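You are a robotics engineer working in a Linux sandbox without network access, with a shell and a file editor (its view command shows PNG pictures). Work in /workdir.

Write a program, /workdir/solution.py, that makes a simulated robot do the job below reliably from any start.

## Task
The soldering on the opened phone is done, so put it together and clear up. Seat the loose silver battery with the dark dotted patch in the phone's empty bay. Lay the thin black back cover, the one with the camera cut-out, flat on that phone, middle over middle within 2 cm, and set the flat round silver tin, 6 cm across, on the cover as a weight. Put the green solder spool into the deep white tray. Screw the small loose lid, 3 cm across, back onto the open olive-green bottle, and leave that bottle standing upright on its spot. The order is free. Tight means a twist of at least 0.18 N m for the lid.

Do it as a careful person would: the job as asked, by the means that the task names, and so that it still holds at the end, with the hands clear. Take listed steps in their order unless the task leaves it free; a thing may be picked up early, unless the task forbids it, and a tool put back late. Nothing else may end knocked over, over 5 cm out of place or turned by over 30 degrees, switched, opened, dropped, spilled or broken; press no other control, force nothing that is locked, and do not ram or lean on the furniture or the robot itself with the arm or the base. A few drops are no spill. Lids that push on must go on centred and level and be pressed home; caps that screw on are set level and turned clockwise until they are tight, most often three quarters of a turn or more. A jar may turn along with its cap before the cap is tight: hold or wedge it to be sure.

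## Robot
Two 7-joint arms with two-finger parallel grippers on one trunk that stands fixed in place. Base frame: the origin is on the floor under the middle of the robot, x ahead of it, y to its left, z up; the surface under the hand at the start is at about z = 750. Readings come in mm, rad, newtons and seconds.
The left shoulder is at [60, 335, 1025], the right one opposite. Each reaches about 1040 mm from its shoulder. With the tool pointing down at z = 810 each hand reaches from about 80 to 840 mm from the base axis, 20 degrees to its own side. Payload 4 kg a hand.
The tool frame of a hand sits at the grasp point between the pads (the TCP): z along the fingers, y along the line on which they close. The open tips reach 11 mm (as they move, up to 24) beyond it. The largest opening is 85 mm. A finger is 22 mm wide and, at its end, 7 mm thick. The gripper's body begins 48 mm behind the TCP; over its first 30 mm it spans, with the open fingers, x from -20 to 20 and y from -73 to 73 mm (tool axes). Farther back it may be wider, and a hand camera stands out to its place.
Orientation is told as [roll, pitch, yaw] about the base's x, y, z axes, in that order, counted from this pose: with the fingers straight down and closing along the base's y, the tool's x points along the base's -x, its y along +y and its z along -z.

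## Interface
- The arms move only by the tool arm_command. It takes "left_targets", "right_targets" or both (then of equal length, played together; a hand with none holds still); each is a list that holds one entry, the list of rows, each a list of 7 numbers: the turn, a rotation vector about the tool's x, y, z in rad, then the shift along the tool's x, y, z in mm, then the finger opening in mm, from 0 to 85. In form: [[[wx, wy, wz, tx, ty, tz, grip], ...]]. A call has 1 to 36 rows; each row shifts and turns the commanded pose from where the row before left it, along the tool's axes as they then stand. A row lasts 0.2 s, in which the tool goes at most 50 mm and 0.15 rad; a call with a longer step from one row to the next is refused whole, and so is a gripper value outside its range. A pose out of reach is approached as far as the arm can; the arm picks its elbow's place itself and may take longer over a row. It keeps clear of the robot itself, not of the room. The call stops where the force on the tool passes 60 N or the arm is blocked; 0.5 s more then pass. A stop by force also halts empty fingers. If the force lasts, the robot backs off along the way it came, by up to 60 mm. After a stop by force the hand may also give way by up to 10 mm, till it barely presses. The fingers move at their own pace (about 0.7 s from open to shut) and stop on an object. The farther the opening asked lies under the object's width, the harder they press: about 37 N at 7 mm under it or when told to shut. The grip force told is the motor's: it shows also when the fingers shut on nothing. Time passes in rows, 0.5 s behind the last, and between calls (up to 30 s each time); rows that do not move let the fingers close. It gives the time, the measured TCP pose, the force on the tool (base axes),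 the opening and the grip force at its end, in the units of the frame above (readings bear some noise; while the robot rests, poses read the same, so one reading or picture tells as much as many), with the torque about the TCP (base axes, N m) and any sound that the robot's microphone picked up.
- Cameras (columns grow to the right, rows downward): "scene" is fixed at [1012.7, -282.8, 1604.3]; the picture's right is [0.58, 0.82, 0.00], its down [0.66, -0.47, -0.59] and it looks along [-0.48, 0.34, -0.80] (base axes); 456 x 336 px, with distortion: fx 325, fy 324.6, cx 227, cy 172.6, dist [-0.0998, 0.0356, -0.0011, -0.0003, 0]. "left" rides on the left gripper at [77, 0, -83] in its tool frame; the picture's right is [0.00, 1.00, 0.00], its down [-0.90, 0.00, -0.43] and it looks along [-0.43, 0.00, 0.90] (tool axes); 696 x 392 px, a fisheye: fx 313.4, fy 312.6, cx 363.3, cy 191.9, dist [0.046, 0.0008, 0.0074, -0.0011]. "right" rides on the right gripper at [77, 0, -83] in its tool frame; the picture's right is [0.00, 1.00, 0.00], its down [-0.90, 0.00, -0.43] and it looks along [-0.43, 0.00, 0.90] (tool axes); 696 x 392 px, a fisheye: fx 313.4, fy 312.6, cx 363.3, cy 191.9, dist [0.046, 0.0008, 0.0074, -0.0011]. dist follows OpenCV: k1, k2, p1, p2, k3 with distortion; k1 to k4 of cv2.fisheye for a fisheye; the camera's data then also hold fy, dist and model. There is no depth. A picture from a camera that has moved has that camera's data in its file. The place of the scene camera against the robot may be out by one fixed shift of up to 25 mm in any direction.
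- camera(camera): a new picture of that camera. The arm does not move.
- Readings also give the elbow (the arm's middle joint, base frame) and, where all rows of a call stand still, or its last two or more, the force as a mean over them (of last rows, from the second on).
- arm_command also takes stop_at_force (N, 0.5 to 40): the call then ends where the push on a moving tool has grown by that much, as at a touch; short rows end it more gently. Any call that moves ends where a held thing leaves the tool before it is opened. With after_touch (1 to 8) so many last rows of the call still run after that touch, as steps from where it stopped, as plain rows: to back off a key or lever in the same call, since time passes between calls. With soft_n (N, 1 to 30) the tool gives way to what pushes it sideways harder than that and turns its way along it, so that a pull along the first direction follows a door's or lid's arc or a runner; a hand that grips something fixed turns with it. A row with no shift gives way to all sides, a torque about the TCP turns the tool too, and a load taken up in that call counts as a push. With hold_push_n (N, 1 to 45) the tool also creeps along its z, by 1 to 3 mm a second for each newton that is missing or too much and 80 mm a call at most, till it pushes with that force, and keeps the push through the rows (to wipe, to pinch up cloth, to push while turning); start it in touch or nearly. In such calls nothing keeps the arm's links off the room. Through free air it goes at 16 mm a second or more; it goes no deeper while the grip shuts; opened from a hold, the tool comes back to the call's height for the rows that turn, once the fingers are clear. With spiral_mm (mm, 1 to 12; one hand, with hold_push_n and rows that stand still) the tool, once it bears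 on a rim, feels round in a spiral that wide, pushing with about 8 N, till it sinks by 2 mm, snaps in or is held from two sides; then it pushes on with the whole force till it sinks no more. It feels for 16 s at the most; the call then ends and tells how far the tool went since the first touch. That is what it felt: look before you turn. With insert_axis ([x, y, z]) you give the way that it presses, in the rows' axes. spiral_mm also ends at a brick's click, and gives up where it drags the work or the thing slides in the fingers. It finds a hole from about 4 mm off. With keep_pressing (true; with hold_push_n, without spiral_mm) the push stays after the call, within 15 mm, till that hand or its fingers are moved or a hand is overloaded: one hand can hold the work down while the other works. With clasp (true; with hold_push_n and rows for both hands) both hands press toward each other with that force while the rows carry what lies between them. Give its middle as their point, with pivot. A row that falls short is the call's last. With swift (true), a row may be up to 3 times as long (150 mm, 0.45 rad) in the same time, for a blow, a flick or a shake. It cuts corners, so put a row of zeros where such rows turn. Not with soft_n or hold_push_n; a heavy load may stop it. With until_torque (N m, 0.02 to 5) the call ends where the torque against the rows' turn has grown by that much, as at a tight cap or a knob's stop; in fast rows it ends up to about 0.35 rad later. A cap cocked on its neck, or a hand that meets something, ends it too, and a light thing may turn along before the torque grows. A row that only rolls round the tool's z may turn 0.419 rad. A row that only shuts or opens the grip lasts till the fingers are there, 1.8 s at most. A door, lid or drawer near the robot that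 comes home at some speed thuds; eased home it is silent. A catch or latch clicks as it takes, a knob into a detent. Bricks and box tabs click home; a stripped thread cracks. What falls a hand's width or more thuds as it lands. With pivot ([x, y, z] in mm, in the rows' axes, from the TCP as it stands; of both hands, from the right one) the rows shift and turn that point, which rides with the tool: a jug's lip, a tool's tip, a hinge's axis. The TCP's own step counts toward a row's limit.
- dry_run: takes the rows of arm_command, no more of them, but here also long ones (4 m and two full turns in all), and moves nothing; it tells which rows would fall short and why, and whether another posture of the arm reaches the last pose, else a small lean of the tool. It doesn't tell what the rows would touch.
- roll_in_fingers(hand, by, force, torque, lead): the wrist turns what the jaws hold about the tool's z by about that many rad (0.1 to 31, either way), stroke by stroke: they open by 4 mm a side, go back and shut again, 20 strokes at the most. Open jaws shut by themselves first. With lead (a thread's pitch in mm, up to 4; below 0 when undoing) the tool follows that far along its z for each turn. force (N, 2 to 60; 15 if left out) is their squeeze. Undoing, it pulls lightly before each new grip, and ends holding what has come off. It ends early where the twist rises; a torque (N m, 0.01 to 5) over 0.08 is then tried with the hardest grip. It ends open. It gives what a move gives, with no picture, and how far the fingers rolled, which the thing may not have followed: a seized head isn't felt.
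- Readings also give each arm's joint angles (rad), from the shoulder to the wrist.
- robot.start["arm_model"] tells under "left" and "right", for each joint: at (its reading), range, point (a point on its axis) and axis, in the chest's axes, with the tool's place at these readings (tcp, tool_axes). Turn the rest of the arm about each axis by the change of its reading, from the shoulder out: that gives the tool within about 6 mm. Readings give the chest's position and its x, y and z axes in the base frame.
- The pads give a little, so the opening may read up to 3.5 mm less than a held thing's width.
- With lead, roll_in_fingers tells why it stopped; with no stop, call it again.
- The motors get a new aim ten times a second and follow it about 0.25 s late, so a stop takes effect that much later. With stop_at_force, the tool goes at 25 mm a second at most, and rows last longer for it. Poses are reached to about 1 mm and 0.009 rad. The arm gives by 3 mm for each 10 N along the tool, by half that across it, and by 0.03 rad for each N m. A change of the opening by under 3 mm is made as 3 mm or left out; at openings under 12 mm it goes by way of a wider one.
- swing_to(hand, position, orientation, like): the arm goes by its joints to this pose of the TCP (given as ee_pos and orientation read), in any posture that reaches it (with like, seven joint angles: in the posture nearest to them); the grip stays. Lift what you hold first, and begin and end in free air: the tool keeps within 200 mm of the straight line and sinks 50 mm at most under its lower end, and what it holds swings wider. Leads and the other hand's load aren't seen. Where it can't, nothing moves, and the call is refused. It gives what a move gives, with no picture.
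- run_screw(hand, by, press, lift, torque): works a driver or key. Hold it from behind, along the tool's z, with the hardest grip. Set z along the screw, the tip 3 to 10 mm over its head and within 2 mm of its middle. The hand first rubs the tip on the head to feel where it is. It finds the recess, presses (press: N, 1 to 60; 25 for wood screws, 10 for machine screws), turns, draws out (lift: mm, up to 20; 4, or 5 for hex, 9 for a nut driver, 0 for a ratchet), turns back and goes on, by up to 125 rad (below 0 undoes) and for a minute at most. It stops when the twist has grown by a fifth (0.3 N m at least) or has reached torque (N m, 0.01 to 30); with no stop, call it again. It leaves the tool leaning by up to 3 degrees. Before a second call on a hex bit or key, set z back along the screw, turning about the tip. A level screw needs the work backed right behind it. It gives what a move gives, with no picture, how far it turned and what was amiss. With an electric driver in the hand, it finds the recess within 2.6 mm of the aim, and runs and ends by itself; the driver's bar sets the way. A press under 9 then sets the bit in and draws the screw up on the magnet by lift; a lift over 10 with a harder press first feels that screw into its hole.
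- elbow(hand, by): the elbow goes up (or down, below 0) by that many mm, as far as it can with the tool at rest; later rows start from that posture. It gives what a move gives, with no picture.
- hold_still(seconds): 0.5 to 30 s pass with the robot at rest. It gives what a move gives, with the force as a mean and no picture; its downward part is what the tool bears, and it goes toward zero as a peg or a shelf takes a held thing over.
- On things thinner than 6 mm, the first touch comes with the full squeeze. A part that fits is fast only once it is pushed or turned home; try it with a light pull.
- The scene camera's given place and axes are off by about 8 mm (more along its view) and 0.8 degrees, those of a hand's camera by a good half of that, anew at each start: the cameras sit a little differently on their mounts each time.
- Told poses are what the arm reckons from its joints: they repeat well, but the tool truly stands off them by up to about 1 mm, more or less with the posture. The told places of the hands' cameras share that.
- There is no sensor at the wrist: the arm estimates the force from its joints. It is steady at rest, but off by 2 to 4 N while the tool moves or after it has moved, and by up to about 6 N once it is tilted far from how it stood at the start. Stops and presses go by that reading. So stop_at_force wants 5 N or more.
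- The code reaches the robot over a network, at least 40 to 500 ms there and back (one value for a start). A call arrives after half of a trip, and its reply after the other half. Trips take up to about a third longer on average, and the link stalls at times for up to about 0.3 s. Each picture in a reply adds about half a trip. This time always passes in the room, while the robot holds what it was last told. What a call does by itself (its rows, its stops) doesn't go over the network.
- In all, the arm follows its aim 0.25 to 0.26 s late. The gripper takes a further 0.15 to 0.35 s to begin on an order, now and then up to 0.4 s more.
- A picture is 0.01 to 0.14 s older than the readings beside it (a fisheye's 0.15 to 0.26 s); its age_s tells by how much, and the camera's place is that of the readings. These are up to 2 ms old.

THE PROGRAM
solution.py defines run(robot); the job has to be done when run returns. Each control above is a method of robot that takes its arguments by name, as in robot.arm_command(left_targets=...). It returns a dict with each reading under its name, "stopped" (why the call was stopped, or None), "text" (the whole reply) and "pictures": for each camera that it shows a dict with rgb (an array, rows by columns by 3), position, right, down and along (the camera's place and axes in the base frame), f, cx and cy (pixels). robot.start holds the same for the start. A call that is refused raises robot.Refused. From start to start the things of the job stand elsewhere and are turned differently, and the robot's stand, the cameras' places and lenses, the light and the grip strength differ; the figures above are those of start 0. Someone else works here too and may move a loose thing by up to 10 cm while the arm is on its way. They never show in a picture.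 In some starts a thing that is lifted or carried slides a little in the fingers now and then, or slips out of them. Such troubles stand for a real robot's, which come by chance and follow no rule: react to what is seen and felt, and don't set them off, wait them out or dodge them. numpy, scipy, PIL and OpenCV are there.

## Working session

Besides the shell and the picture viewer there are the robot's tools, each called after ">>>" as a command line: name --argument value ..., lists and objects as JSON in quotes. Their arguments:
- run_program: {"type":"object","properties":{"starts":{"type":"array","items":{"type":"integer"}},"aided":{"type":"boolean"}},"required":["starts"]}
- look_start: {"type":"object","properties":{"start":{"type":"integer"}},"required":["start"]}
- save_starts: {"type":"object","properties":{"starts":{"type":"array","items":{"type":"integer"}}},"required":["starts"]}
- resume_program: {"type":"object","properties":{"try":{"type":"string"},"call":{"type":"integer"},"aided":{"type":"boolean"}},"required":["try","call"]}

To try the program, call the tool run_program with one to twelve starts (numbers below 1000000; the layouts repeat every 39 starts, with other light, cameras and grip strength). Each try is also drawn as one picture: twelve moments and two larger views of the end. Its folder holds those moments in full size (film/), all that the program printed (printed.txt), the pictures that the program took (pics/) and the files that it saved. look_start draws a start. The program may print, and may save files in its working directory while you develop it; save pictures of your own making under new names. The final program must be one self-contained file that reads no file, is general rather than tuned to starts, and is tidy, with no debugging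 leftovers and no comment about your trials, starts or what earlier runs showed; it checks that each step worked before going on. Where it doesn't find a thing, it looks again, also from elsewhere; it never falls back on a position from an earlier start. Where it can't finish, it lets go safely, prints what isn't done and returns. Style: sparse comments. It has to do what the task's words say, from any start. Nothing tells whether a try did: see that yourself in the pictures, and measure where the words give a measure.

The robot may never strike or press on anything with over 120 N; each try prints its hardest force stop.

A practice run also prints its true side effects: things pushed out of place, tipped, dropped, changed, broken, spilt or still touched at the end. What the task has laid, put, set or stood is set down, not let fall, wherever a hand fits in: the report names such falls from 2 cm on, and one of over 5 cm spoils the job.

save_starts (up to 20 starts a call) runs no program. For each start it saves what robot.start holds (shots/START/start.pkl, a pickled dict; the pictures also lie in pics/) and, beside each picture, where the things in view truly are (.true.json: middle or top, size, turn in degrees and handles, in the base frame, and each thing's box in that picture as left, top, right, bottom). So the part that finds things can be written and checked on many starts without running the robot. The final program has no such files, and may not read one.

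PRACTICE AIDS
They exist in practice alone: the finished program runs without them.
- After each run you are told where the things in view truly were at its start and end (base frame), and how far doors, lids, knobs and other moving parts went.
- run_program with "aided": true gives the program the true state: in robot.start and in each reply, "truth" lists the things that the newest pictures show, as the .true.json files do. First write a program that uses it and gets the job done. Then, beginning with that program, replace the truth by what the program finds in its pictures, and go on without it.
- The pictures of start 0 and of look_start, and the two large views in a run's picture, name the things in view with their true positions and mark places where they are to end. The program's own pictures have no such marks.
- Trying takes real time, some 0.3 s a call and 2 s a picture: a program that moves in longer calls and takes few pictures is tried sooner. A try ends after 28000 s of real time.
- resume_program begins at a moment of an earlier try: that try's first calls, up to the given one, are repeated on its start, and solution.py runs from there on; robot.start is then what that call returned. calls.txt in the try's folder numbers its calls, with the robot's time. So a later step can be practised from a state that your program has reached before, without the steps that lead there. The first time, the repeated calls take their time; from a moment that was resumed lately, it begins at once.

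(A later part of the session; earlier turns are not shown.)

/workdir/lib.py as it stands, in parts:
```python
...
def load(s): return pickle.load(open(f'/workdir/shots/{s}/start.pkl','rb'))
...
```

>>> run_program --starts '[0,1,2,3]' --aided true

```text
start 0: the program ran to its end; ended at 401 s after 174 calls; force stops 0; side effects: none; picture: runs/024_start0/film.png
truly, at the start (base frame, mm): phone battery middle [564.0, 221.0, 754.0], turned -90.0 degrees; phone battery bay top [374.0, -55.0, 755.0], turned -90.0 degrees; back cover middle [500.0, 53.0, 765.0], turned -85.0 degrees; opened phone middle [374.0, -37.0, 756.0], turned -90.0 degrees; alcohol pad tin middle [870.0, 209.0, 757.0], turned -20.0 degrees; solder spool middle [480.0, 192.0, 765.0], turned -114.0 degrees; white tray top [679.0, -183.0, 753.0], turned -90.0 degrees; flux bottle middle [701.0, -1.0, 791.0], turned -90.0 degrees; lamp head middle [421.0, -280.0, 1115.0], turned to -0.0 degrees (shut 0.0, open 50.0); crumpled tissue middle [504.0, -122.0, 763.0]; opening pick middle [451.0, -104.0, 753.0], turned -123.0 degrees; gooseneck lamp middle [461.0, -331.0, 947.0], turned -90.0 degrees; silicone repair mat middle [457.0, -77.0, 753.0], turned -90.0 degrees; tweezers middle [420.0, -178.0, 755.0], turned -130.0 degrees; tweezers leg middle [428.0, -175.0, 755.0], turned to -0.0 degrees (shut 0.0, open 4.0); precision screwdriver middle [409.0, -183.0, 762.0], turned 15.0 degrees
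truly, at the end (base frame, mm): phone battery bay top [374.0, -56.0, 755.0], turned -90.0 degrees; back cover middle [374.0, -38.0, 762.0], turned -89.0 degrees; opened phone middle [374.0, -38.0, 756.0], turned -90.0 degrees; alcohol pad tin middle [374.0, -37.0, 770.0], turned -61.0 degrees; solder spool middle [677.0, -182.0, 767.0], turned -65.0 degrees; white tray top [679.0, -183.0, 753.0], turned -90.0 degrees; flux bottle middle [703.0, -1.0, 791.0], turned -49.0 degrees; lid middle [703.0, -1.0, 831.0], turned 153.0 degrees; desolder wick reel middle [593.0, 50.0, 766.0], turned -80.0 degrees; rosin pot middle [579.0, -32.0, 758.0], turned -90.0 degrees; board holder middle [565.0, 74.0, 764.0], turned -90.0 degrees; sim card middle [568.0, -4.0, 753.0], turned -98.0 degrees; cap of the black glue tube middle [586.0, -109.0, 770.0], turned 26.0 degrees; cleaning sponge middle [750.0, 200.0, 761.0]; phone case middle [462.0, 56.0, 758.0], turned -85.0 degrees; black glue tube middle [587.0, -169.0, 765.0], turned 26.0 degrees
truly, parts that move: lamp head turns from 0 (shut) to 50 (open) degrees: -0 at the start, -0 to -0 on the way, -0 at the end; tweezers leg turns from 0 (shut) to 4 (open) degrees: -0 at the start, -0 to -0 on the way, -0 at the end; secondary mouse button turns from 0 (shut) to 2 (open) degrees: -0 at the start, -0 to -0 on the way, -0 at the end; mouse wheel turns from 0 (shut) to 360 (open) degrees: -0 at the start, -0 to -0 on the way, -0 at the end; primary mouse button turns from 0 (shut) to 2 (open) degrees: -0 at the start, -0 to -0 on the way, -0 at the end; holder jaw slides from 0 (shut) to 35 (open) mm: -0 at the start, -0 to -0 on the way, -0 at the end; heating plate switch slides from 0 (shut) to 8 (open) mm: -0 at the start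, -0 to -0 on the way, -0 at the end; fan switch slides from 0 (shut) to 6 (open) mm: -0 at the start, -0 to -0 on the way, -0 at the end
cover 760.28 760.0999999999999
860.6 860.0 [663.6 219.  855.5] 
All done.
t 400.6

start 1: the program ran to its end; ended at 410 s after 201 calls; force stops 0; side effects: none; picture: runs/024_start1/film.png
truly, at the start (base frame, mm): phone battery middle [539.0, 216.0, 754.0], turned -82.0 degrees; phone battery bay top [374.0, -55.0, 755.0], turned -90.0 degrees; back cover middle [500.0, 53.0, 765.0], turned -85.0 degrees; opened phone middle [374.0, -37.0, 756.0], turned -90.0 degrees; alcohol pad tin middle [649.0, 206.0, 757.0], turned 101.0 degrees; solder spool middle [431.0, 209.0, 765.0], turned 4.0 degrees; white tray top [679.0, -183.0, 753.0], turned -90.0 degrees; flux bottle middle [843.0, 47.0, 791.0], turned -82.0 degrees; lamp head middle [421.0, -280.0, 1115.0], turned to -0.0 degrees (shut 0.0, open 50.0); gooseneck lamp middle [461.0, -331.0, 947.0], turned -90.0 degrees; crumpled tissue middle [504.0, -122.0, 763.0]; white glue tube middle [553.0, -168.0, 763.0], turned -150.0 degrees; cap of the black glue tube middle [586.0, -109.0, 770.0], turned 26.0 degrees; black glue tube middle [587.0, -169.0, 765.0], turned 26.0 degrees; fan rotor middle [493.0, -258.0, 782.0], turned to 0.0 degrees (shut 0.0, open 360.0); cap of the white glue tube middle [552.0, -228.0, 767.0], turned -150.0 degrees
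truly, at the end (base frame, mm): phone battery bay top [374.0, -56.0, 755.0], turned -90.0 degrees; back cover middle [374.0, -37.0, 762.0], turned -90.0 degrees; opened phone middle [374.0, -37.0, 756.0], turned -90.0 degrees; alcohol pad tin middle [372.0, -36.0, 770.0], turned 63.0 degrees; solder spool middle [676.0, -185.0, 767.0], turned -14.0 degrees; white tray top [679.0, -183.0, 753.0], turned -90.0 degrees; flux bottle middle [844.0, 46.0, 791.0], turned -84.0 degrees; lid middle [844.0, 46.0, 831.0], turned 118.0 degrees; lid middle [950.0, 100.0, 860.0], turned -90.0 degrees; alcohol bottle middle [950.0, 100.0, 806.0], turned -90.0 degrees; cleaning sponge middle [750.0, 200.0, 761.0]; small plastic cup middle [950.0, 0.0, 770.0], turned -90.0 degrees; desolder wick reel middle [593.0, 50.0, 766.0], turned -80.0 degrees; needle cap middle [961.0, 247.0, 798.0], turned -90.0 degrees; big plastic cup middle [950.0, -100.0, 785.0], turned -90.0 degrees; needle bottle middle [950.0, 230.0, 774.0], turned -90.0 degrees
truly, parts that move: lamp head turns from 0 (shut) to 50 (open) degrees: -0 at the start, -0 to -0 on the way, -0 at the end; fan rotor turns from 0 (shut) to 360 (open) degrees: 0 at the start, 0 to 0 on the way, 0 at the end; mouse wheel turns from 0 (shut) to 360 (open) degrees: -0 at the start, -0 to -0 on the way, -0 at the end; secondary mouse button turns from 0 (shut) to 2 (open) degrees: -0 at the start, -0 to -0 on the way, -0 at the end; primary mouse button turns from 0 (shut) to 2 (open) degrees: -0 at the start, -0 to -0 on the way, -0 at the end; holder jaw slides from 0 (shut) to 35 (open) mm: -0 at the start, -0 to -0 on the way, -0 at the end; heating plate switch slides from 0 (shut) to 8 (open) mm: -0 at the start, -0 to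 -0 on the way, -0 at the end; fan switch slides from 0 (shut) to 6 (open) mm: -0 at the start, -0 to -0 on the way, -0 at the end
stow_spool: something is in the way beside the spool
cover 759.9799999999999 760.0999999999999
860.7 857.1 [661.4 214.6 855.7] 
All done.
t 409.6

start 2: the program ran to its end; ended at 350 s after 154 calls; force stops 0; side effects: none; picture: runs/024_start2/film.png
truly, at the start (base frame, mm): phone battery middle [547.0, 253.0, 754.0], turned 176.0 degrees; phone battery bay top [374.0, -5.0, 755.0], turned -90.0 degrees; back cover middle [500.0, 103.0, 765.0], turned -85.0 degrees; opened phone middle [374.0, 13.0, 756.0], turned -90.0 degrees; alcohol pad tin middle [687.0, 53.0, 757.0], turned 158.0 degrees; solder spool middle [447.0, 255.0, 765.0], turned 75.0 degrees; white tray top [778.0, -167.0, 753.0], turned -88.0 degrees; flux bottle middle [690.0, 227.0, 791.0], turned -172.0 degrees; lamp head middle [421.0, -230.0, 1115.0], turned to -0.0 degrees (shut 0.0, open 50.0); gooseneck lamp middle [461.0, -281.0, 947.0], turned -90.0 degrees; mouse wheel middle [404.0, 376.0, 777.0], turned to -0.0 degrees (shut 0.0, open 360.0); secondary mouse button middle [405.0, 359.0, 771.0], turned to -0.0 degrees (shut 0.0, open 2.0); primary mouse button middle [406.0, 393.0, 771.0], turned to -0.0 degrees (shut 0.0, open 2.0); fan rotor middle [493.0, -208.0, 782.0], turned to 0.0 degrees (shut 0.0, open 360.0); mouse pad middle [456.0, 315.0, 751.0], turned -90.0 degrees; lamp switch middle [484.0, -281.0, 800.0], slid to -0.0 (shut 0.0, open 6.0)
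truly, at the end (base frame, mm): phone battery bay top [376.0, -4.0, 755.0], turned -90.0 degrees; back cover middle [376.0, 14.0, 762.0], turned -91.0 degrees; opened phone middle [376.0, 14.0, 756.0], turned -90.0 degrees; alcohol pad tin middle [378.0, 13.0, 770.0], turned 137.0 degrees; solder spool middle [778.0, -168.0, 767.0], turned 129.0 degrees; white tray top [778.0, -167.0, 753.0], turned -88.0 degrees; flux bottle middle [690.0, 227.0, 791.0], turned -174.0 degrees; lid middle [690.0, 227.0, 831.0], turned 117.0 degrees; job sheet middle [464.0, 390.0, 752.0], its own corners [[405.0, 455.0, 750.0], [385.0, 352.0, 752.0], [522.0, 324.0, 752.0], [543.0, 427.0, 752.0]], 100% lying open; mouse pad middle [456.0, 315.0, 751.0], turned -90.0 degrees; secondary mouse button middle [405.0, 359.0, 771.0], turned to -0.0 degrees (shut 0.0, open 2.0); mouse wheel middle [404.0, 376.0, 777.0], turned to -0.0 degrees (shut 0.0, open 360.0); toothbrush middle [755.0, 390.0, 758.0], turned -86.0 degrees; cleaning sponge middle [750.0, 250.0, 761.0]; primary mouse button middle [406.0, 393.0, 771.0], turned to -0.0 degrees (shut 0.0, open 2.0); computer mouse middle [376.0, 376.0, 771.0], turned -91.0 degrees
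truly, parts that move: lamp head turns from 0 (shut) to 50 (open) degrees: -0 at the start, -0 to -0 on the way, -0 at the end; mouse wheel turns from 0 (shut) to 360 (open) degrees: -0 at the start, -0 to -0 on the way, -0 at the end; secondary mouse button turns from 0 (shut) to 2 (open) degrees: -0 at the start, -0 to -0 on the way, -0 at the end; primary mouse button turns from 0 (shut) to 2 (open) degrees: -0 at the start, -0 to -0 on the way, -0 at the end; fan rotor turns from 0 (shut) to 360 (open) degrees: 0 at the start, 0 to 0 on the way, 0 at the end; lamp switch slides from 0 (shut) to 6 (open) mm: -0 at the start, -0 to -0 on the way, -0 at the end; holder jaw slides from 0 (shut) to 35 (open) mm: -0 at the start, -0 to -0 on the way, -0 at the end; tweezers leg turns from 0 (shut) to 4 (open) degrees: -0 at the start, -0 to -0 on the way, -0 at the end
cover 759.68 759.9
860.3 859.6 [692.5 230.9 854.6] 
All done.
t 350.0

start 3: the program ran to its end; ended at 399 s after 196 calls; force stops 0; side effects: none; picture: runs/024_start3/film.png
truly, at the start (base frame, mm): phone battery middle [600.0, 230.0, 754.0], turned -90.0 degrees; phone battery bay top [424.0, -55.0, 755.0], turned -90.0 degrees; back cover middle [550.0, 53.0, 765.0], turned -85.0 degrees; opened phone middle [424.0, -37.0, 756.0], turned -90.0 degrees; alcohol pad tin middle [807.0, 124.0, 757.0], turned -71.0 degrees; solder spool middle [489.0, 213.0, 765.0], turned -89.0 degrees; white tray top [771.0, -150.0, 753.0], turned -105.0 degrees; flux bottle middle [876.0, 247.0, 791.0], turned -40.0 degrees; lamp head middle [471.0, -280.0, 1115.0], turned to -0.0 degrees (shut 0.0, open 50.0); secondary mouse button middle [455.0, 309.0, 771.0], turned to -0.0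 degrees (shut 0.0, open 2.0); opening pick middle [501.0, -104.0, 753.0], turned -123.0 degrees; primary mouse button middle [456.0, 343.0, 771.0], turned to -0.0 degrees (shut 0.0, open 2.0); crumpled tissue middle [554.0, -122.0, 763.0]; silicone repair mat middle [507.0, -77.0, 753.0], turned -90.0 degrees; tweezers middle [470.0, -178.0, 755.0], turned -130.0 degrees; gooseneck lamp middle [511.0, -331.0, 947.0], turned -90.0 degrees
truly, at the end (base frame, mm): phone battery bay top [422.0, -56.0, 755.0], turned -89.0 degrees; back cover middle [422.0, -37.0, 762.0], turned -90.0 degrees; opened phone middle [422.0, -37.0, 756.0], turned -89.0 degrees; alcohol pad tin middle [422.0, -36.0, 770.0], turned -61.0 degrees; solder spool middle [768.0, -150.0, 767.0], turned -71.0 degrees; white tray top [771.0, -150.0, 753.0], turned -105.0 degrees; flux bottle middle [875.0, 247.0, 791.0], turned -44.0 degrees; lid middle [875.0, 247.0, 831.0], turned 121.0 degrees; cleaning sponge middle [800.0, 200.0, 761.0]; toothbrush middle [805.0, 340.0, 758.0], turned -86.0 degrees; needle cap middle [1011.0, 247.0, 798.0], turned -90.0 degrees; needle bottle middle [1000.0, 230.0, 774.0], turned -90.0 degrees; lid middle [1000.0, 100.0, 860.0], turned -90.0 degrees; alcohol bottle middle [1000.0, 100.0, 806.0], turned -90.0 degrees; lamp head middle [471.0, -280.0, 1115.0], turned to -0.0 degrees (shut 0.0, open 50.0); desolder wick reel middle [643.0, 50.0, 766.0], turned -80.0 degrees
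truly, parts that move: lamp head turns from 0 (shut) to 50 (open) degrees: -0 at the start, -0 to -0 on the way, -0 at the end; secondary mouse button turns from 0 (shut) to 2 (open) degrees: -0 at the start, -0 to -0 on the way, -0 at the end; primary mouse button turns from 0 (shut) to 2 (open) degrees: -0 at the start, -0 to -0 on the way, -0 at the end; mouse wheel turns from 0 (shut) to 360 (open) degrees: -0 at the start, -0 to -0 on the way, -0 at the end; holder jaw slides from 0 (shut) to 35 (open) mm: -0 at the start, -0 to -0 on the way, -0 at the end; heating plate switch slides from 0 (shut) to 8 (open) mm: -0 at the start, -0 to -0 on the way, -0 at the end; heat dial turns from 0 (shut) to 180 (open) degrees: 0 at the start, 0 to 0 on the way, 0 at the end; tweezers leg turns from 0 (shut) to 4 (open) degrees: -0 at the start, -0 to -0 on the way, -0 at the end
seat_battery: the left arm did not get there (stopped in row 3 (left hand): the held thing left the tool; the commanded pose is now the measured one)
cover 760.18 760.3
860.7 860.0 [700.9 230.4 855.4] 
All done.
t 398.5
```

```bash
cd /workdir && sed -n '/===== start_lid/,/===== return/p' runs/024_start0/trace.txt | tail -48 | cut -c1-200; sed -n '/===== stow/,/===== seat/p' runs/024_start1/trace.txt | cut -c1-170 | head -30; grep -h "LOW\|SET" runs/024_*/trace.txt | cut -c1-150
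```

```text
118 t229 l set_grip<pick<move_bottle [701.8, -1.0, 790.9] F [4.3, 1.7, 1.4] g 51.6 q    
119 t230 l go<carry<move_bottle [700.7, -0.9, 830.6] F [3.9, 1.1, -1.3] g 51.6 q    
120 t233 l go<carry<move_bottle [656.2, 221.1, 830.2] F [3.3, -0.1, -0.3] g 51.6 q    
121 t234 l go<set_down<move_bottle [656.5, 220.6, 819.6] F [3.8, -0.3, 0.1] g 51.6 q    
122 t238 l touch<set_down<move_bottle [656.8, 220.4, 791.0] F [3.7, 0.7, 1.5] g 51.6 q  stopped in row 14 (left hand): the force on the tool changed by as muc  
123 t240 l set_grip<set_down<move_bottle [656.8, 220.3, 790.9] F [3.9, 0.5, 1.0] g 59.5 q    
124 t241 l go<draw_back<set_down [603.9, 230.2, 836.5] F [3.7, 0.0, 0.8] g 59.5 q    
125 t243 l go<draw_back<set_down [603.5, 230.4, 836.4] F [2.7, -0.6, 0.3] g 85.2 q    
126   pic ['check_place', 'move_bottle']
     LOC bottle 1 0.89 [657.8 220.2] 0.0 z833.0  err [ 1.8 -0.8] 0.0 ztrue [750.0, 833.0] tilt 0 
127 t246 l go<fly<visit [602.8, 230.0, 895.3] F [2.7, 0.5, 0.7] g 85.2 q    
128 t249 l go<fly<visit [359.4, 101.5, 895.5] F [2.4, 1.8, 0.2] g 48.4 q    
129 t251 l go<fly<visit [358.9, 101.6, 847.7] F [2.8, 1.2, 1.3] g 48.4 q    
130   pic ['visit', 'pick']
     LOC lid 1 0.97 [360.8 100.3] 0.0 z762.5  err [0.8 0.3] 0.0 ztrue [752.0, 763.0] tilt 0 
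131 t253 l go<pick<start_lid [359.9, 101.7, 791.1] F [0.7, 2.0, 1.1] g 48.4 q    
132 t256 l touch<pick<start_lid [359.3, 101.5, 775.3] F [-0.8, 2.4, 1.1] g 48.4 q  stopped in row 9 (left hand): the force on the tool changed by as much  
133 t257 l go<pick<start_lid [361.9, 100.5, 779.9] F [-0.1, 2.7, 1.5] g 48.4 q    
134 t258 l set_grip<pick<start_lid [361.6, 100.6, 779.6] F [0.0, 2.4, 1.6] g 31.6 q    
135 t260 l go<carry<start_lid [362.0, 100.8, 821.5] F [3.0, 1.8, -2.6] g 31.6 q    
136 t263 l go<carry<start_lid [556.2, 330.1, 820.7] F [3.0, 2.8, -0.4] g 31.6 q    
137 t264 l go<start_lid [556.2, 330.5, 894.6] F [0.4, 0.5, 0.3] g 31.6 q    
138 t269 r swing<steady_bottle<start_lid [580.8, 148.4, 952.1] F [-0.6, 3.2, 2.3] g 30.0 q [0.7, 0.8, -0.0, 2.0, 0.0, -0.9, 0.0]   
139 t271 r go<steady_bottle<start_lid [602.2, 168.6, 814.2] F [-1.0, 4.0, 3.3] g 85.2 q    
140 t273 r go<steady_bottle<start_lid [651.8, 214.5, 796.5] F [-3.9, 0.4, 2.8] g 85.2 q    
141 t275 r set_grip<steady_bottle<start_lid [651.5, 214.6, 797.2] F [-4.0, 0.5, 3.2] g 51.6 q    
142 t277 l go<start_lid [620.8, 260.6, 894.5] F [-0.8, 2.1, 1.0] g 31.6 q    
143   pic ['look_past', 'start_lid']
     LOC bottle 1 0.97 [658.4 219.1] 0.0 z833.0  err [0.4 0.1] 0.0 ztrue [750.0, 833.0] tilt 0 
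144 t282 l go<start_lid [659.3, 218.8, 894.6] F [2.2, 2.2, -0.5] g 31.6 q    
145 t283 l go<start_lid [659.1, 219.9, 871.2] F [2.0, 1.3, 0.9] g 31.6 q    
146 t286 l touch<start_lid [659.1, 218.8, 860.0] F [1.2, 1.5, 0.3] g 31.6 q  stopped in row 8 (left hand): the force on the tool changed by as much  
147 t303 l start_lid [663.6, 219.0, 855.5] F [-4.6, 0.5, 6.3] g 31.6 q    
===== tighten_lid
148 t311 l tighten_lid [665.6, 217.8, 850.6] F [2.1, 2.1, 1.9] g 47.2 q [0.4, 0.9, 0.4, 1.1, -0.3, 1.2, 0.1]  1.606 2
149 t314 l go<tighten_lid [658.0, 218.7, 851.2] F [0.2, 2.5, -1.6] g 47.2 q    
150 t322 l tighten_lid [658.2, 219.1, 850.9] F [2.3, 1.7, 0.1] g 47.5 q [0.3, 0.9, 0.2, 1.1, -0.2, 1.1, -0.0]  1.606 2
151 t326 l go<tighten_lid [657.7, 219.2, 851.1] F [0.1, 1.9, -1.0] g 47.5 q    
152 t341 l tighten_lid [657.8, 218.8, 850.2] F [0.8, 2.6, 0.9] g 47.2 q [0.3, 0.9, 0.2, 1.1, -0.2, 1.2, -0.1] the twist at the wrist rose to the torque asked for 1.117 3
153 t344 l go<tighten_lid [658.3, 218.7, 851.4] F [0.8, 2.4, 0.5] g 47.2 q    
154 t357 l tighten_lid [658.0, 217.8, 851.1] F [0.3, 2.2, 2.6] g 47.2 q [0.4, 0.9, 0.5, 1.1, -0.4, 1.2, -1.4] the twist at the wrist rose to the torque asked for 0.035 2
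155 t358 l set_grip<release_bottle<tighten_lid [658.0, 217.8, 851.1] F [0.4, 2.3, 2.5] g 51.1 q    
156 t360 l go<release_bottle<tighten_lid [658.1, 218.4, 905.3] F [3.2, 2.0, -1.8] g 51.1 q    
157 t362 l go<release_bottle<tighten_lid [555.8, 328.3, 905.6] F [1.2, 0.8, 1.0] g 51.1 q    
158 t364 r set_grip<release_bottle<tighten_lid [651.6, 214.5, 797.0] F [-1.0, 2.8, 1.0] g 85.2 q    
159 t367 r go<release_bottle<tighten_lid [598.2, 165.2, 946.8] F [-2.4, 1.9, 0.6] g 85.2 q    
160 t371 r swing<park_right<release_bottle [729.6, -190.2, 1239.9] F [-0.2, 2.4, 0.5] g 85.2 q [0.2, 0.2, -0.0, 1.5, -0.0, 0.3, 0.0]   
===== return_bottle
===== stow_spool
21 t53 l go<fly<visit [420.4, 233.6, 896.0] F [-0.5, -1.1, 0.6] g 68.3 q    
22 t54 l go<fly<visit [420.7, 234.0, 843.4] F [-0.4, -1.8, 1.2] g 68.3 q    
23   pic ['visit', 'pick']
     LOC spool 1 0.99 [431.2 208.9] 0.0 z778.0  err [ 0.2 -0.1] 0.0 ztrue [752.0, 778.0] tilt 0 
24 t56 l go<pick<stow_spool [430.4, 208.1, 806.1] F [-0.6, -0.6, -0.3] g 68.3 q    
25 t57 l touch<pick<stow_spool [431.1, 208.3, 797.2] F [-2.2, 0.1, 0.7] g 68.3 q  stopped in row 5 (left hand): the force on the tool changed by as much  
26 t58 l go<touch<pick [431.1, 208.9, 800.3] F [-0.8, -0.1, -0.9] g 68.3 q    
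27 t60 l touch<pick<stow_spool [431.2, 208.9, 797.9] F [-2.3, 1.6, 3.4] g 68.3 q  stopped in row 3 (left hand): the force on the tool changed by as much  
!!!!! let_go something is in the way beside the spool
28 t61 l set_grip<let_go<let_go [431.3, 208.9, 797.9] F [-1.4, 1.6, 0.7] g 78.5 q    
29 t62 l go<draw_back<let_go [421.9, 235.8, 861.8] F [-0.3, 0.2, -0.6] g 78.5 q    
30 t64 l go<draw_back<let_go [421.8, 235.6, 861.7] F [-0.1, 0.2, -0.8] g 85.3 q    
31 t65 l go<fly<survey [421.5, 235.3, 895.3] F [1.3, -1.1, 0.3] g 85.3 q    
32 t67 l go<fly<survey [525.8, 247.2, 938.0] F [-1.0, 1.2, -0.1] g 85.3 q    
33 t68 l go<fly<survey [525.4, 247.3, 938.1] F [-0.3, 1.8, 0.1] g 85.3 q    
34   pic ['survey', 'search']
35 t72 l go<fly<survey [455.5, -12.5, 931.7] F [1.3, 0.6, 1.7] g 85.3 q    
36 t73 l go<fly<survey [455.2, -12.9, 931.5] F [0.6, 1.2, 1.7] g 85.3 q    
37   pic ['survey', 'search']
38 t75 l go<fly<survey [669.4, -96.5, 958.8] F [0.7, 1.7, -0.8] g 85.3 q    
39 t76 l go<fly<survey [669.7, -95.8, 959.0] F [0.0, 1.6, -0.2] g 85.3 q    
40   pic ['survey', 'search']
41 t78 l go<fly<survey [720.8, 68.7, 939.1] F [0.2, 2.1, 0.3] g 85.3 q    
42 t79 l go<fly<survey [721.0, 68.2, 939.0] F [-1.3, 1.3, -0.1] g 85.3 q    
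43   pic ['survey', 'search']
44 t82 l go<fly<survey [709.3, 249.7, 962.4] F [0.0, 1.6, -1.3] g 85.3 q    
45 t83 l go<fly<survey [709.3, 249.6, 962.4] F [0.4, 1.6, -1.4] g 85.3 q    
46   pic ['survey', 'search']
47 t87 l go<fly<survey [536.0, 86.2, 932.3] F [-0.6, 1.4, -2.4] g 85.3 q    
     SET spool 6 0.98 [471.6 207.8] 0.0 z778.2  err [ 0.6 -1.2] 0.0 ztrue [752.0, 778.0] tilt 0 
     SET spool 6 0.98 [471.6 207.7] 0.0 z778.2  err [ 0.6 -1.3] 0.0 ztrue [752.0, 778.0] tilt 0 
     LOC spool 6 0.67 [473.  207.7] 0.0 z793.0  err [ 2.  -1.3] 0.0 ztrue [752.0, 778.0] tilt 0 LOW
     SET spool 6 0.98 [471.5 207.8] 0.0 z778.2  err [ 0.5 -1.2] 0.0 ztrue [752.0, 778.0] tilt 0 
     LOC spool 1 0.00 [436.1 266.7] 0.0 z778.0  err [  8.1 -12.3] 0.0 ztrue [752.0, 778.0] tilt 0 LOW
     SET spool 2 0.98 [429.1 279. ] 0.0 z778.9  err [ 1.1 -0. ] 0.0 ztrue [752.0, 778.0] tilt 0 
     SET spool 2 0.98 [429.1 279. ] 0.0 z778.8  err [1.1 0. ] 0.0 ztrue [752.0, 778.0] tilt 0 
     LOC spool 2 0.39 [430.5 281.2] 0.0 z793.0  err [2.5 2.2] 0.0 ztrue [752.0, 778.0] tilt 0 LOW
     SET spool 2 0.98 [429.1 278.9] 0.0 z778.9  err [ 1.1 -0.1] 0.0 ztrue [752.0, 778.0] tilt 0 
     SET battery 2 0.98 [597.3 229.2] -90.2 z754.5  err [-1.7  0.2] -0.2 ztrue [752.0, 756.0] tilt 0 
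     LOC battery 2 0.81 [596.2 229.8] -90.4 z763.0  err [-2.8  0.8] -0.4 ztrue [752.0, 756.0] tilt 0 LOW
     SET battery 2 0.98 [597.3 229.1] -90.3 z754.5  err [-1.7  0.1] -0.3 ztrue [752.0, 756.0] tilt 0 
     LOC battery 2 0.65 [595.2 230.4] -90.6 z771.0  err [-3.8  1.4] -0.6 ztrue [752.0, 756.0] tilt 0 LOW
     SET battery 2 0.98 [597.3 229.1] -90.2 z754.5  err [-1.7  0.1] -0.2 ztrue [752.0, 756.0] tilt 0 
```

```bash
cd /workdir && python - <<'E'
import pickle
for s in range(4):
    L=pickle.load(open(f'/workdir/runs/024_start{s}/log.pkl','rb'))
    for i,(n,k,r) in enumerate(L):
        if 'spiral_mm' in k:
            print(s,i,round(r['t']-L[i-1][2]['t'],1),{a:b for a,b in r.items() if not a.startswith(('left_','right_','chest')) and a not in('text','truth','pictures')},r['left_ee_pos'],r['left_wrist_force'],[(t['name'],t['centre'],t['tilt']) for t in r['truth'] if t['name'] in('lid','flux bottle')])
L=pickle.load(open(f'/workdir/runs/024_start1/log.pkl','rb')); last=None
for i,(n,k,r) in enumerate(L[:75]):
    c=[t['centre'] for t in r.get('truth',[]) if t['name']=='solder spool']
    if c and c!=last: print(i,n,r.get('t'),c,r.get('left_ee_pos')); last=c
E
sed -n '/^4[89] /,/^6[6] /p' runs/024_start1/trace.txt | cut -c1-140 | grep -v "SET\|LOW"
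```

```text
0 147 17.7 {'stopped': None, 't': 303.4, "left joints allow a turn about the tool's z of": [5.236, -1.92], 'the left tool went since the first touch': [4.6, -0.7, 0.2]} [663.6, 219.0, 855.5] [-4.6, 0.5, 6.3] [('flux bottle', [662.0, 218.0, 792.0], 1), ('lid', [663.0, 218.0, 834.0], 1)]
1 174 17.2 {'stopped': None, 't': 318.2, "left joints allow a turn about the tool's z of": [5.236, -1.745], 'the left tool went since the first touch': [3.3, -1.2, 0.1]} [661.4, 214.6, 855.7] [-2.9, 3.4, 5.6] [('flux bottle', [660.0, 214.0, 792.0], 1), ('lid', [661.0, 215.0, 834.0], 1)]
2 140 17.5 {'stopped': None, 't': 289.7, "left joints allow a turn about the tool's z of": [5.061, -1.745], 'the left tool went since the first touch': [3.0, 4.0, 0.3]} [692.5, 230.9, 854.6] [-7.0, -7.4, 11.7] [('flux bottle', [691.0, 230.0, 792.0], 1), ('lid', [692.0, 231.0, 834.0], 1)]
3 169 17.3 {'stopped': None, 't': 309.7, "left joints allow a turn about the tool's z of": [4.887, -1.745], 'the left tool went since the first touch': [0.8, -1.5, -4.6]} [700.9, 230.4, 855.4] [2.5, -2.2, 7.4] [('flux bottle', [702.0, 232.0, 791.0], 0), ('lid', [702.0, 232.0, 834.0], 0)]
0 start 0.0 [[431.0, 209.0, 765.0]] [484.6, 245.6, 1060.9]
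24 arm_command 55.7 [[471.0, 209.0, 765.0]] [430.4, 208.1, 806.1]
56 arm_command 103.6 [[471.0, 208.0, 765.0]] [470.7, 207.8, 778.0]
57 arm_command 105.6 [[471.0, 208.0, 806.0]] [470.3, 207.5, 819.2]
58 arm_command 110.0 [[614.0, -149.0, 807.0]] [614.0, -149.1, 820.5]
60 arm_command 111.7 [[614.0, -150.0, 807.0]] [613.7, -150.2, 820.3]
61 arm_command 113.3 [[675.0, -184.0, 807.0]] [675.2, -184.6, 820.2]
62 arm_command 114.2 [[675.0, -185.0, 797.0]] [675.0, -184.6, 809.8]
63 arm_command 117.9 [[676.0, -185.0, 767.0]] [675.5, -185.1, 780.3]
48 t88 l go<fly<survey [535.9, 86.2, 932.3] F [-0.6, 1.3, -2.6] g 85.3 q    
49   pic ['survey', 'search']
     LOC spool 6 0.98 [471.2 208.1] 0.0 z777.0  err [ 0.2 -0.9] 0.0 ztrue [752.0, 778.0] tilt 0 
     LOC spool 6 0.81 [472.3 207.6] 0.0 z785.0  err [ 1.3 -1.4] 0.0 ztrue [752.0, 778.0] tilt 0 
50 t95 l go<fly<visit [449.2, 214.5, 895.0] F [0.0, -0.3, -1.8] g 68.3 q    
51 t96 l go<fly<visit [448.5, 215.0, 844.3] F [-1.1, -0.9, 0.5] g 68.3 q    
52   pic ['visit', 'pick']
     LOC spool 1 0.98 [471. 208.] 0.0 z778.2  err [-0. -1.] 0.0 ztrue [752.0, 778.0] tilt 0 
53 t98 l go<pick<stow_spool [471.0, 208.6, 805.0] F [-0.3, 0.7, -0.7] g 68.3 q    
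54 t101 l touch<pick<stow_spool [471.1, 208.6, 771.7] F [-0.9, -0.6, -0.1] g 68.3 q  stopped in row 15 (left hand): the force on the tool ch
55 t102 l go<pick<stow_spool [470.6, 207.6, 777.8] F [0.7, 0.4, -1.0] g 68.3 q    
56 t104 l set_grip<pick<stow_spool [470.7, 207.8, 778.0] F [0.6, 0.4, -0.1] g 49.3 q    
57 t106 l go<carry<stow_spool [470.3, 207.5, 819.2] F [-0.7, 2.1, -2.3] g 49.3 q    
58 t110 l go<carry<stow_spool [614.0, -149.1, 820.5] F [1.0, -0.2, -2.8] g 49.3 q    
59   pic ['look_past', 'stow_spool']
     LOC tray 1 0.91 [ 675.4 -183.6] 90.1 z782.0  err [-3.6 -0.6] -179.9 ztrue [750.0, 782.0] tilt 0 
60 t112 l go<carry<stow_spool [613.7, -150.2, 820.3] F [1.2, 0.0, -2.6] g 49.3 q    
61 t113 l go<carry<stow_spool [675.2, -184.6, 820.2] F [-1.8, 0.4, -1.3] g 49.3 q    
62 t114 l go<set_down<stow_spool [675.0, -184.6, 809.8] F [0.7, 0.8, -0.3] g 49.3 q    
63 t118 l touch<set_down<stow_spool [675.5, -185.1, 780.3] F [1.0, -0.8, 0.2] g 49.3 q  stopped in row 16 (left hand): the force on the tool
64 t119 l set_grip<set_down<stow_spool [675.6, -185.1, 780.2] F [1.2, -0.8, -0.2] g 57.5 q    
65 t121 l go<draw_back<set_down [654.3, -172.2, 845.6] F [-0.4, 0.3, -0.4] g 57.5 q    
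66 t122 l go<draw_back<set_down [654.4, -172.2, 845.9] F [-0.3, 0.4, -0.5] g 67.7 q    
```

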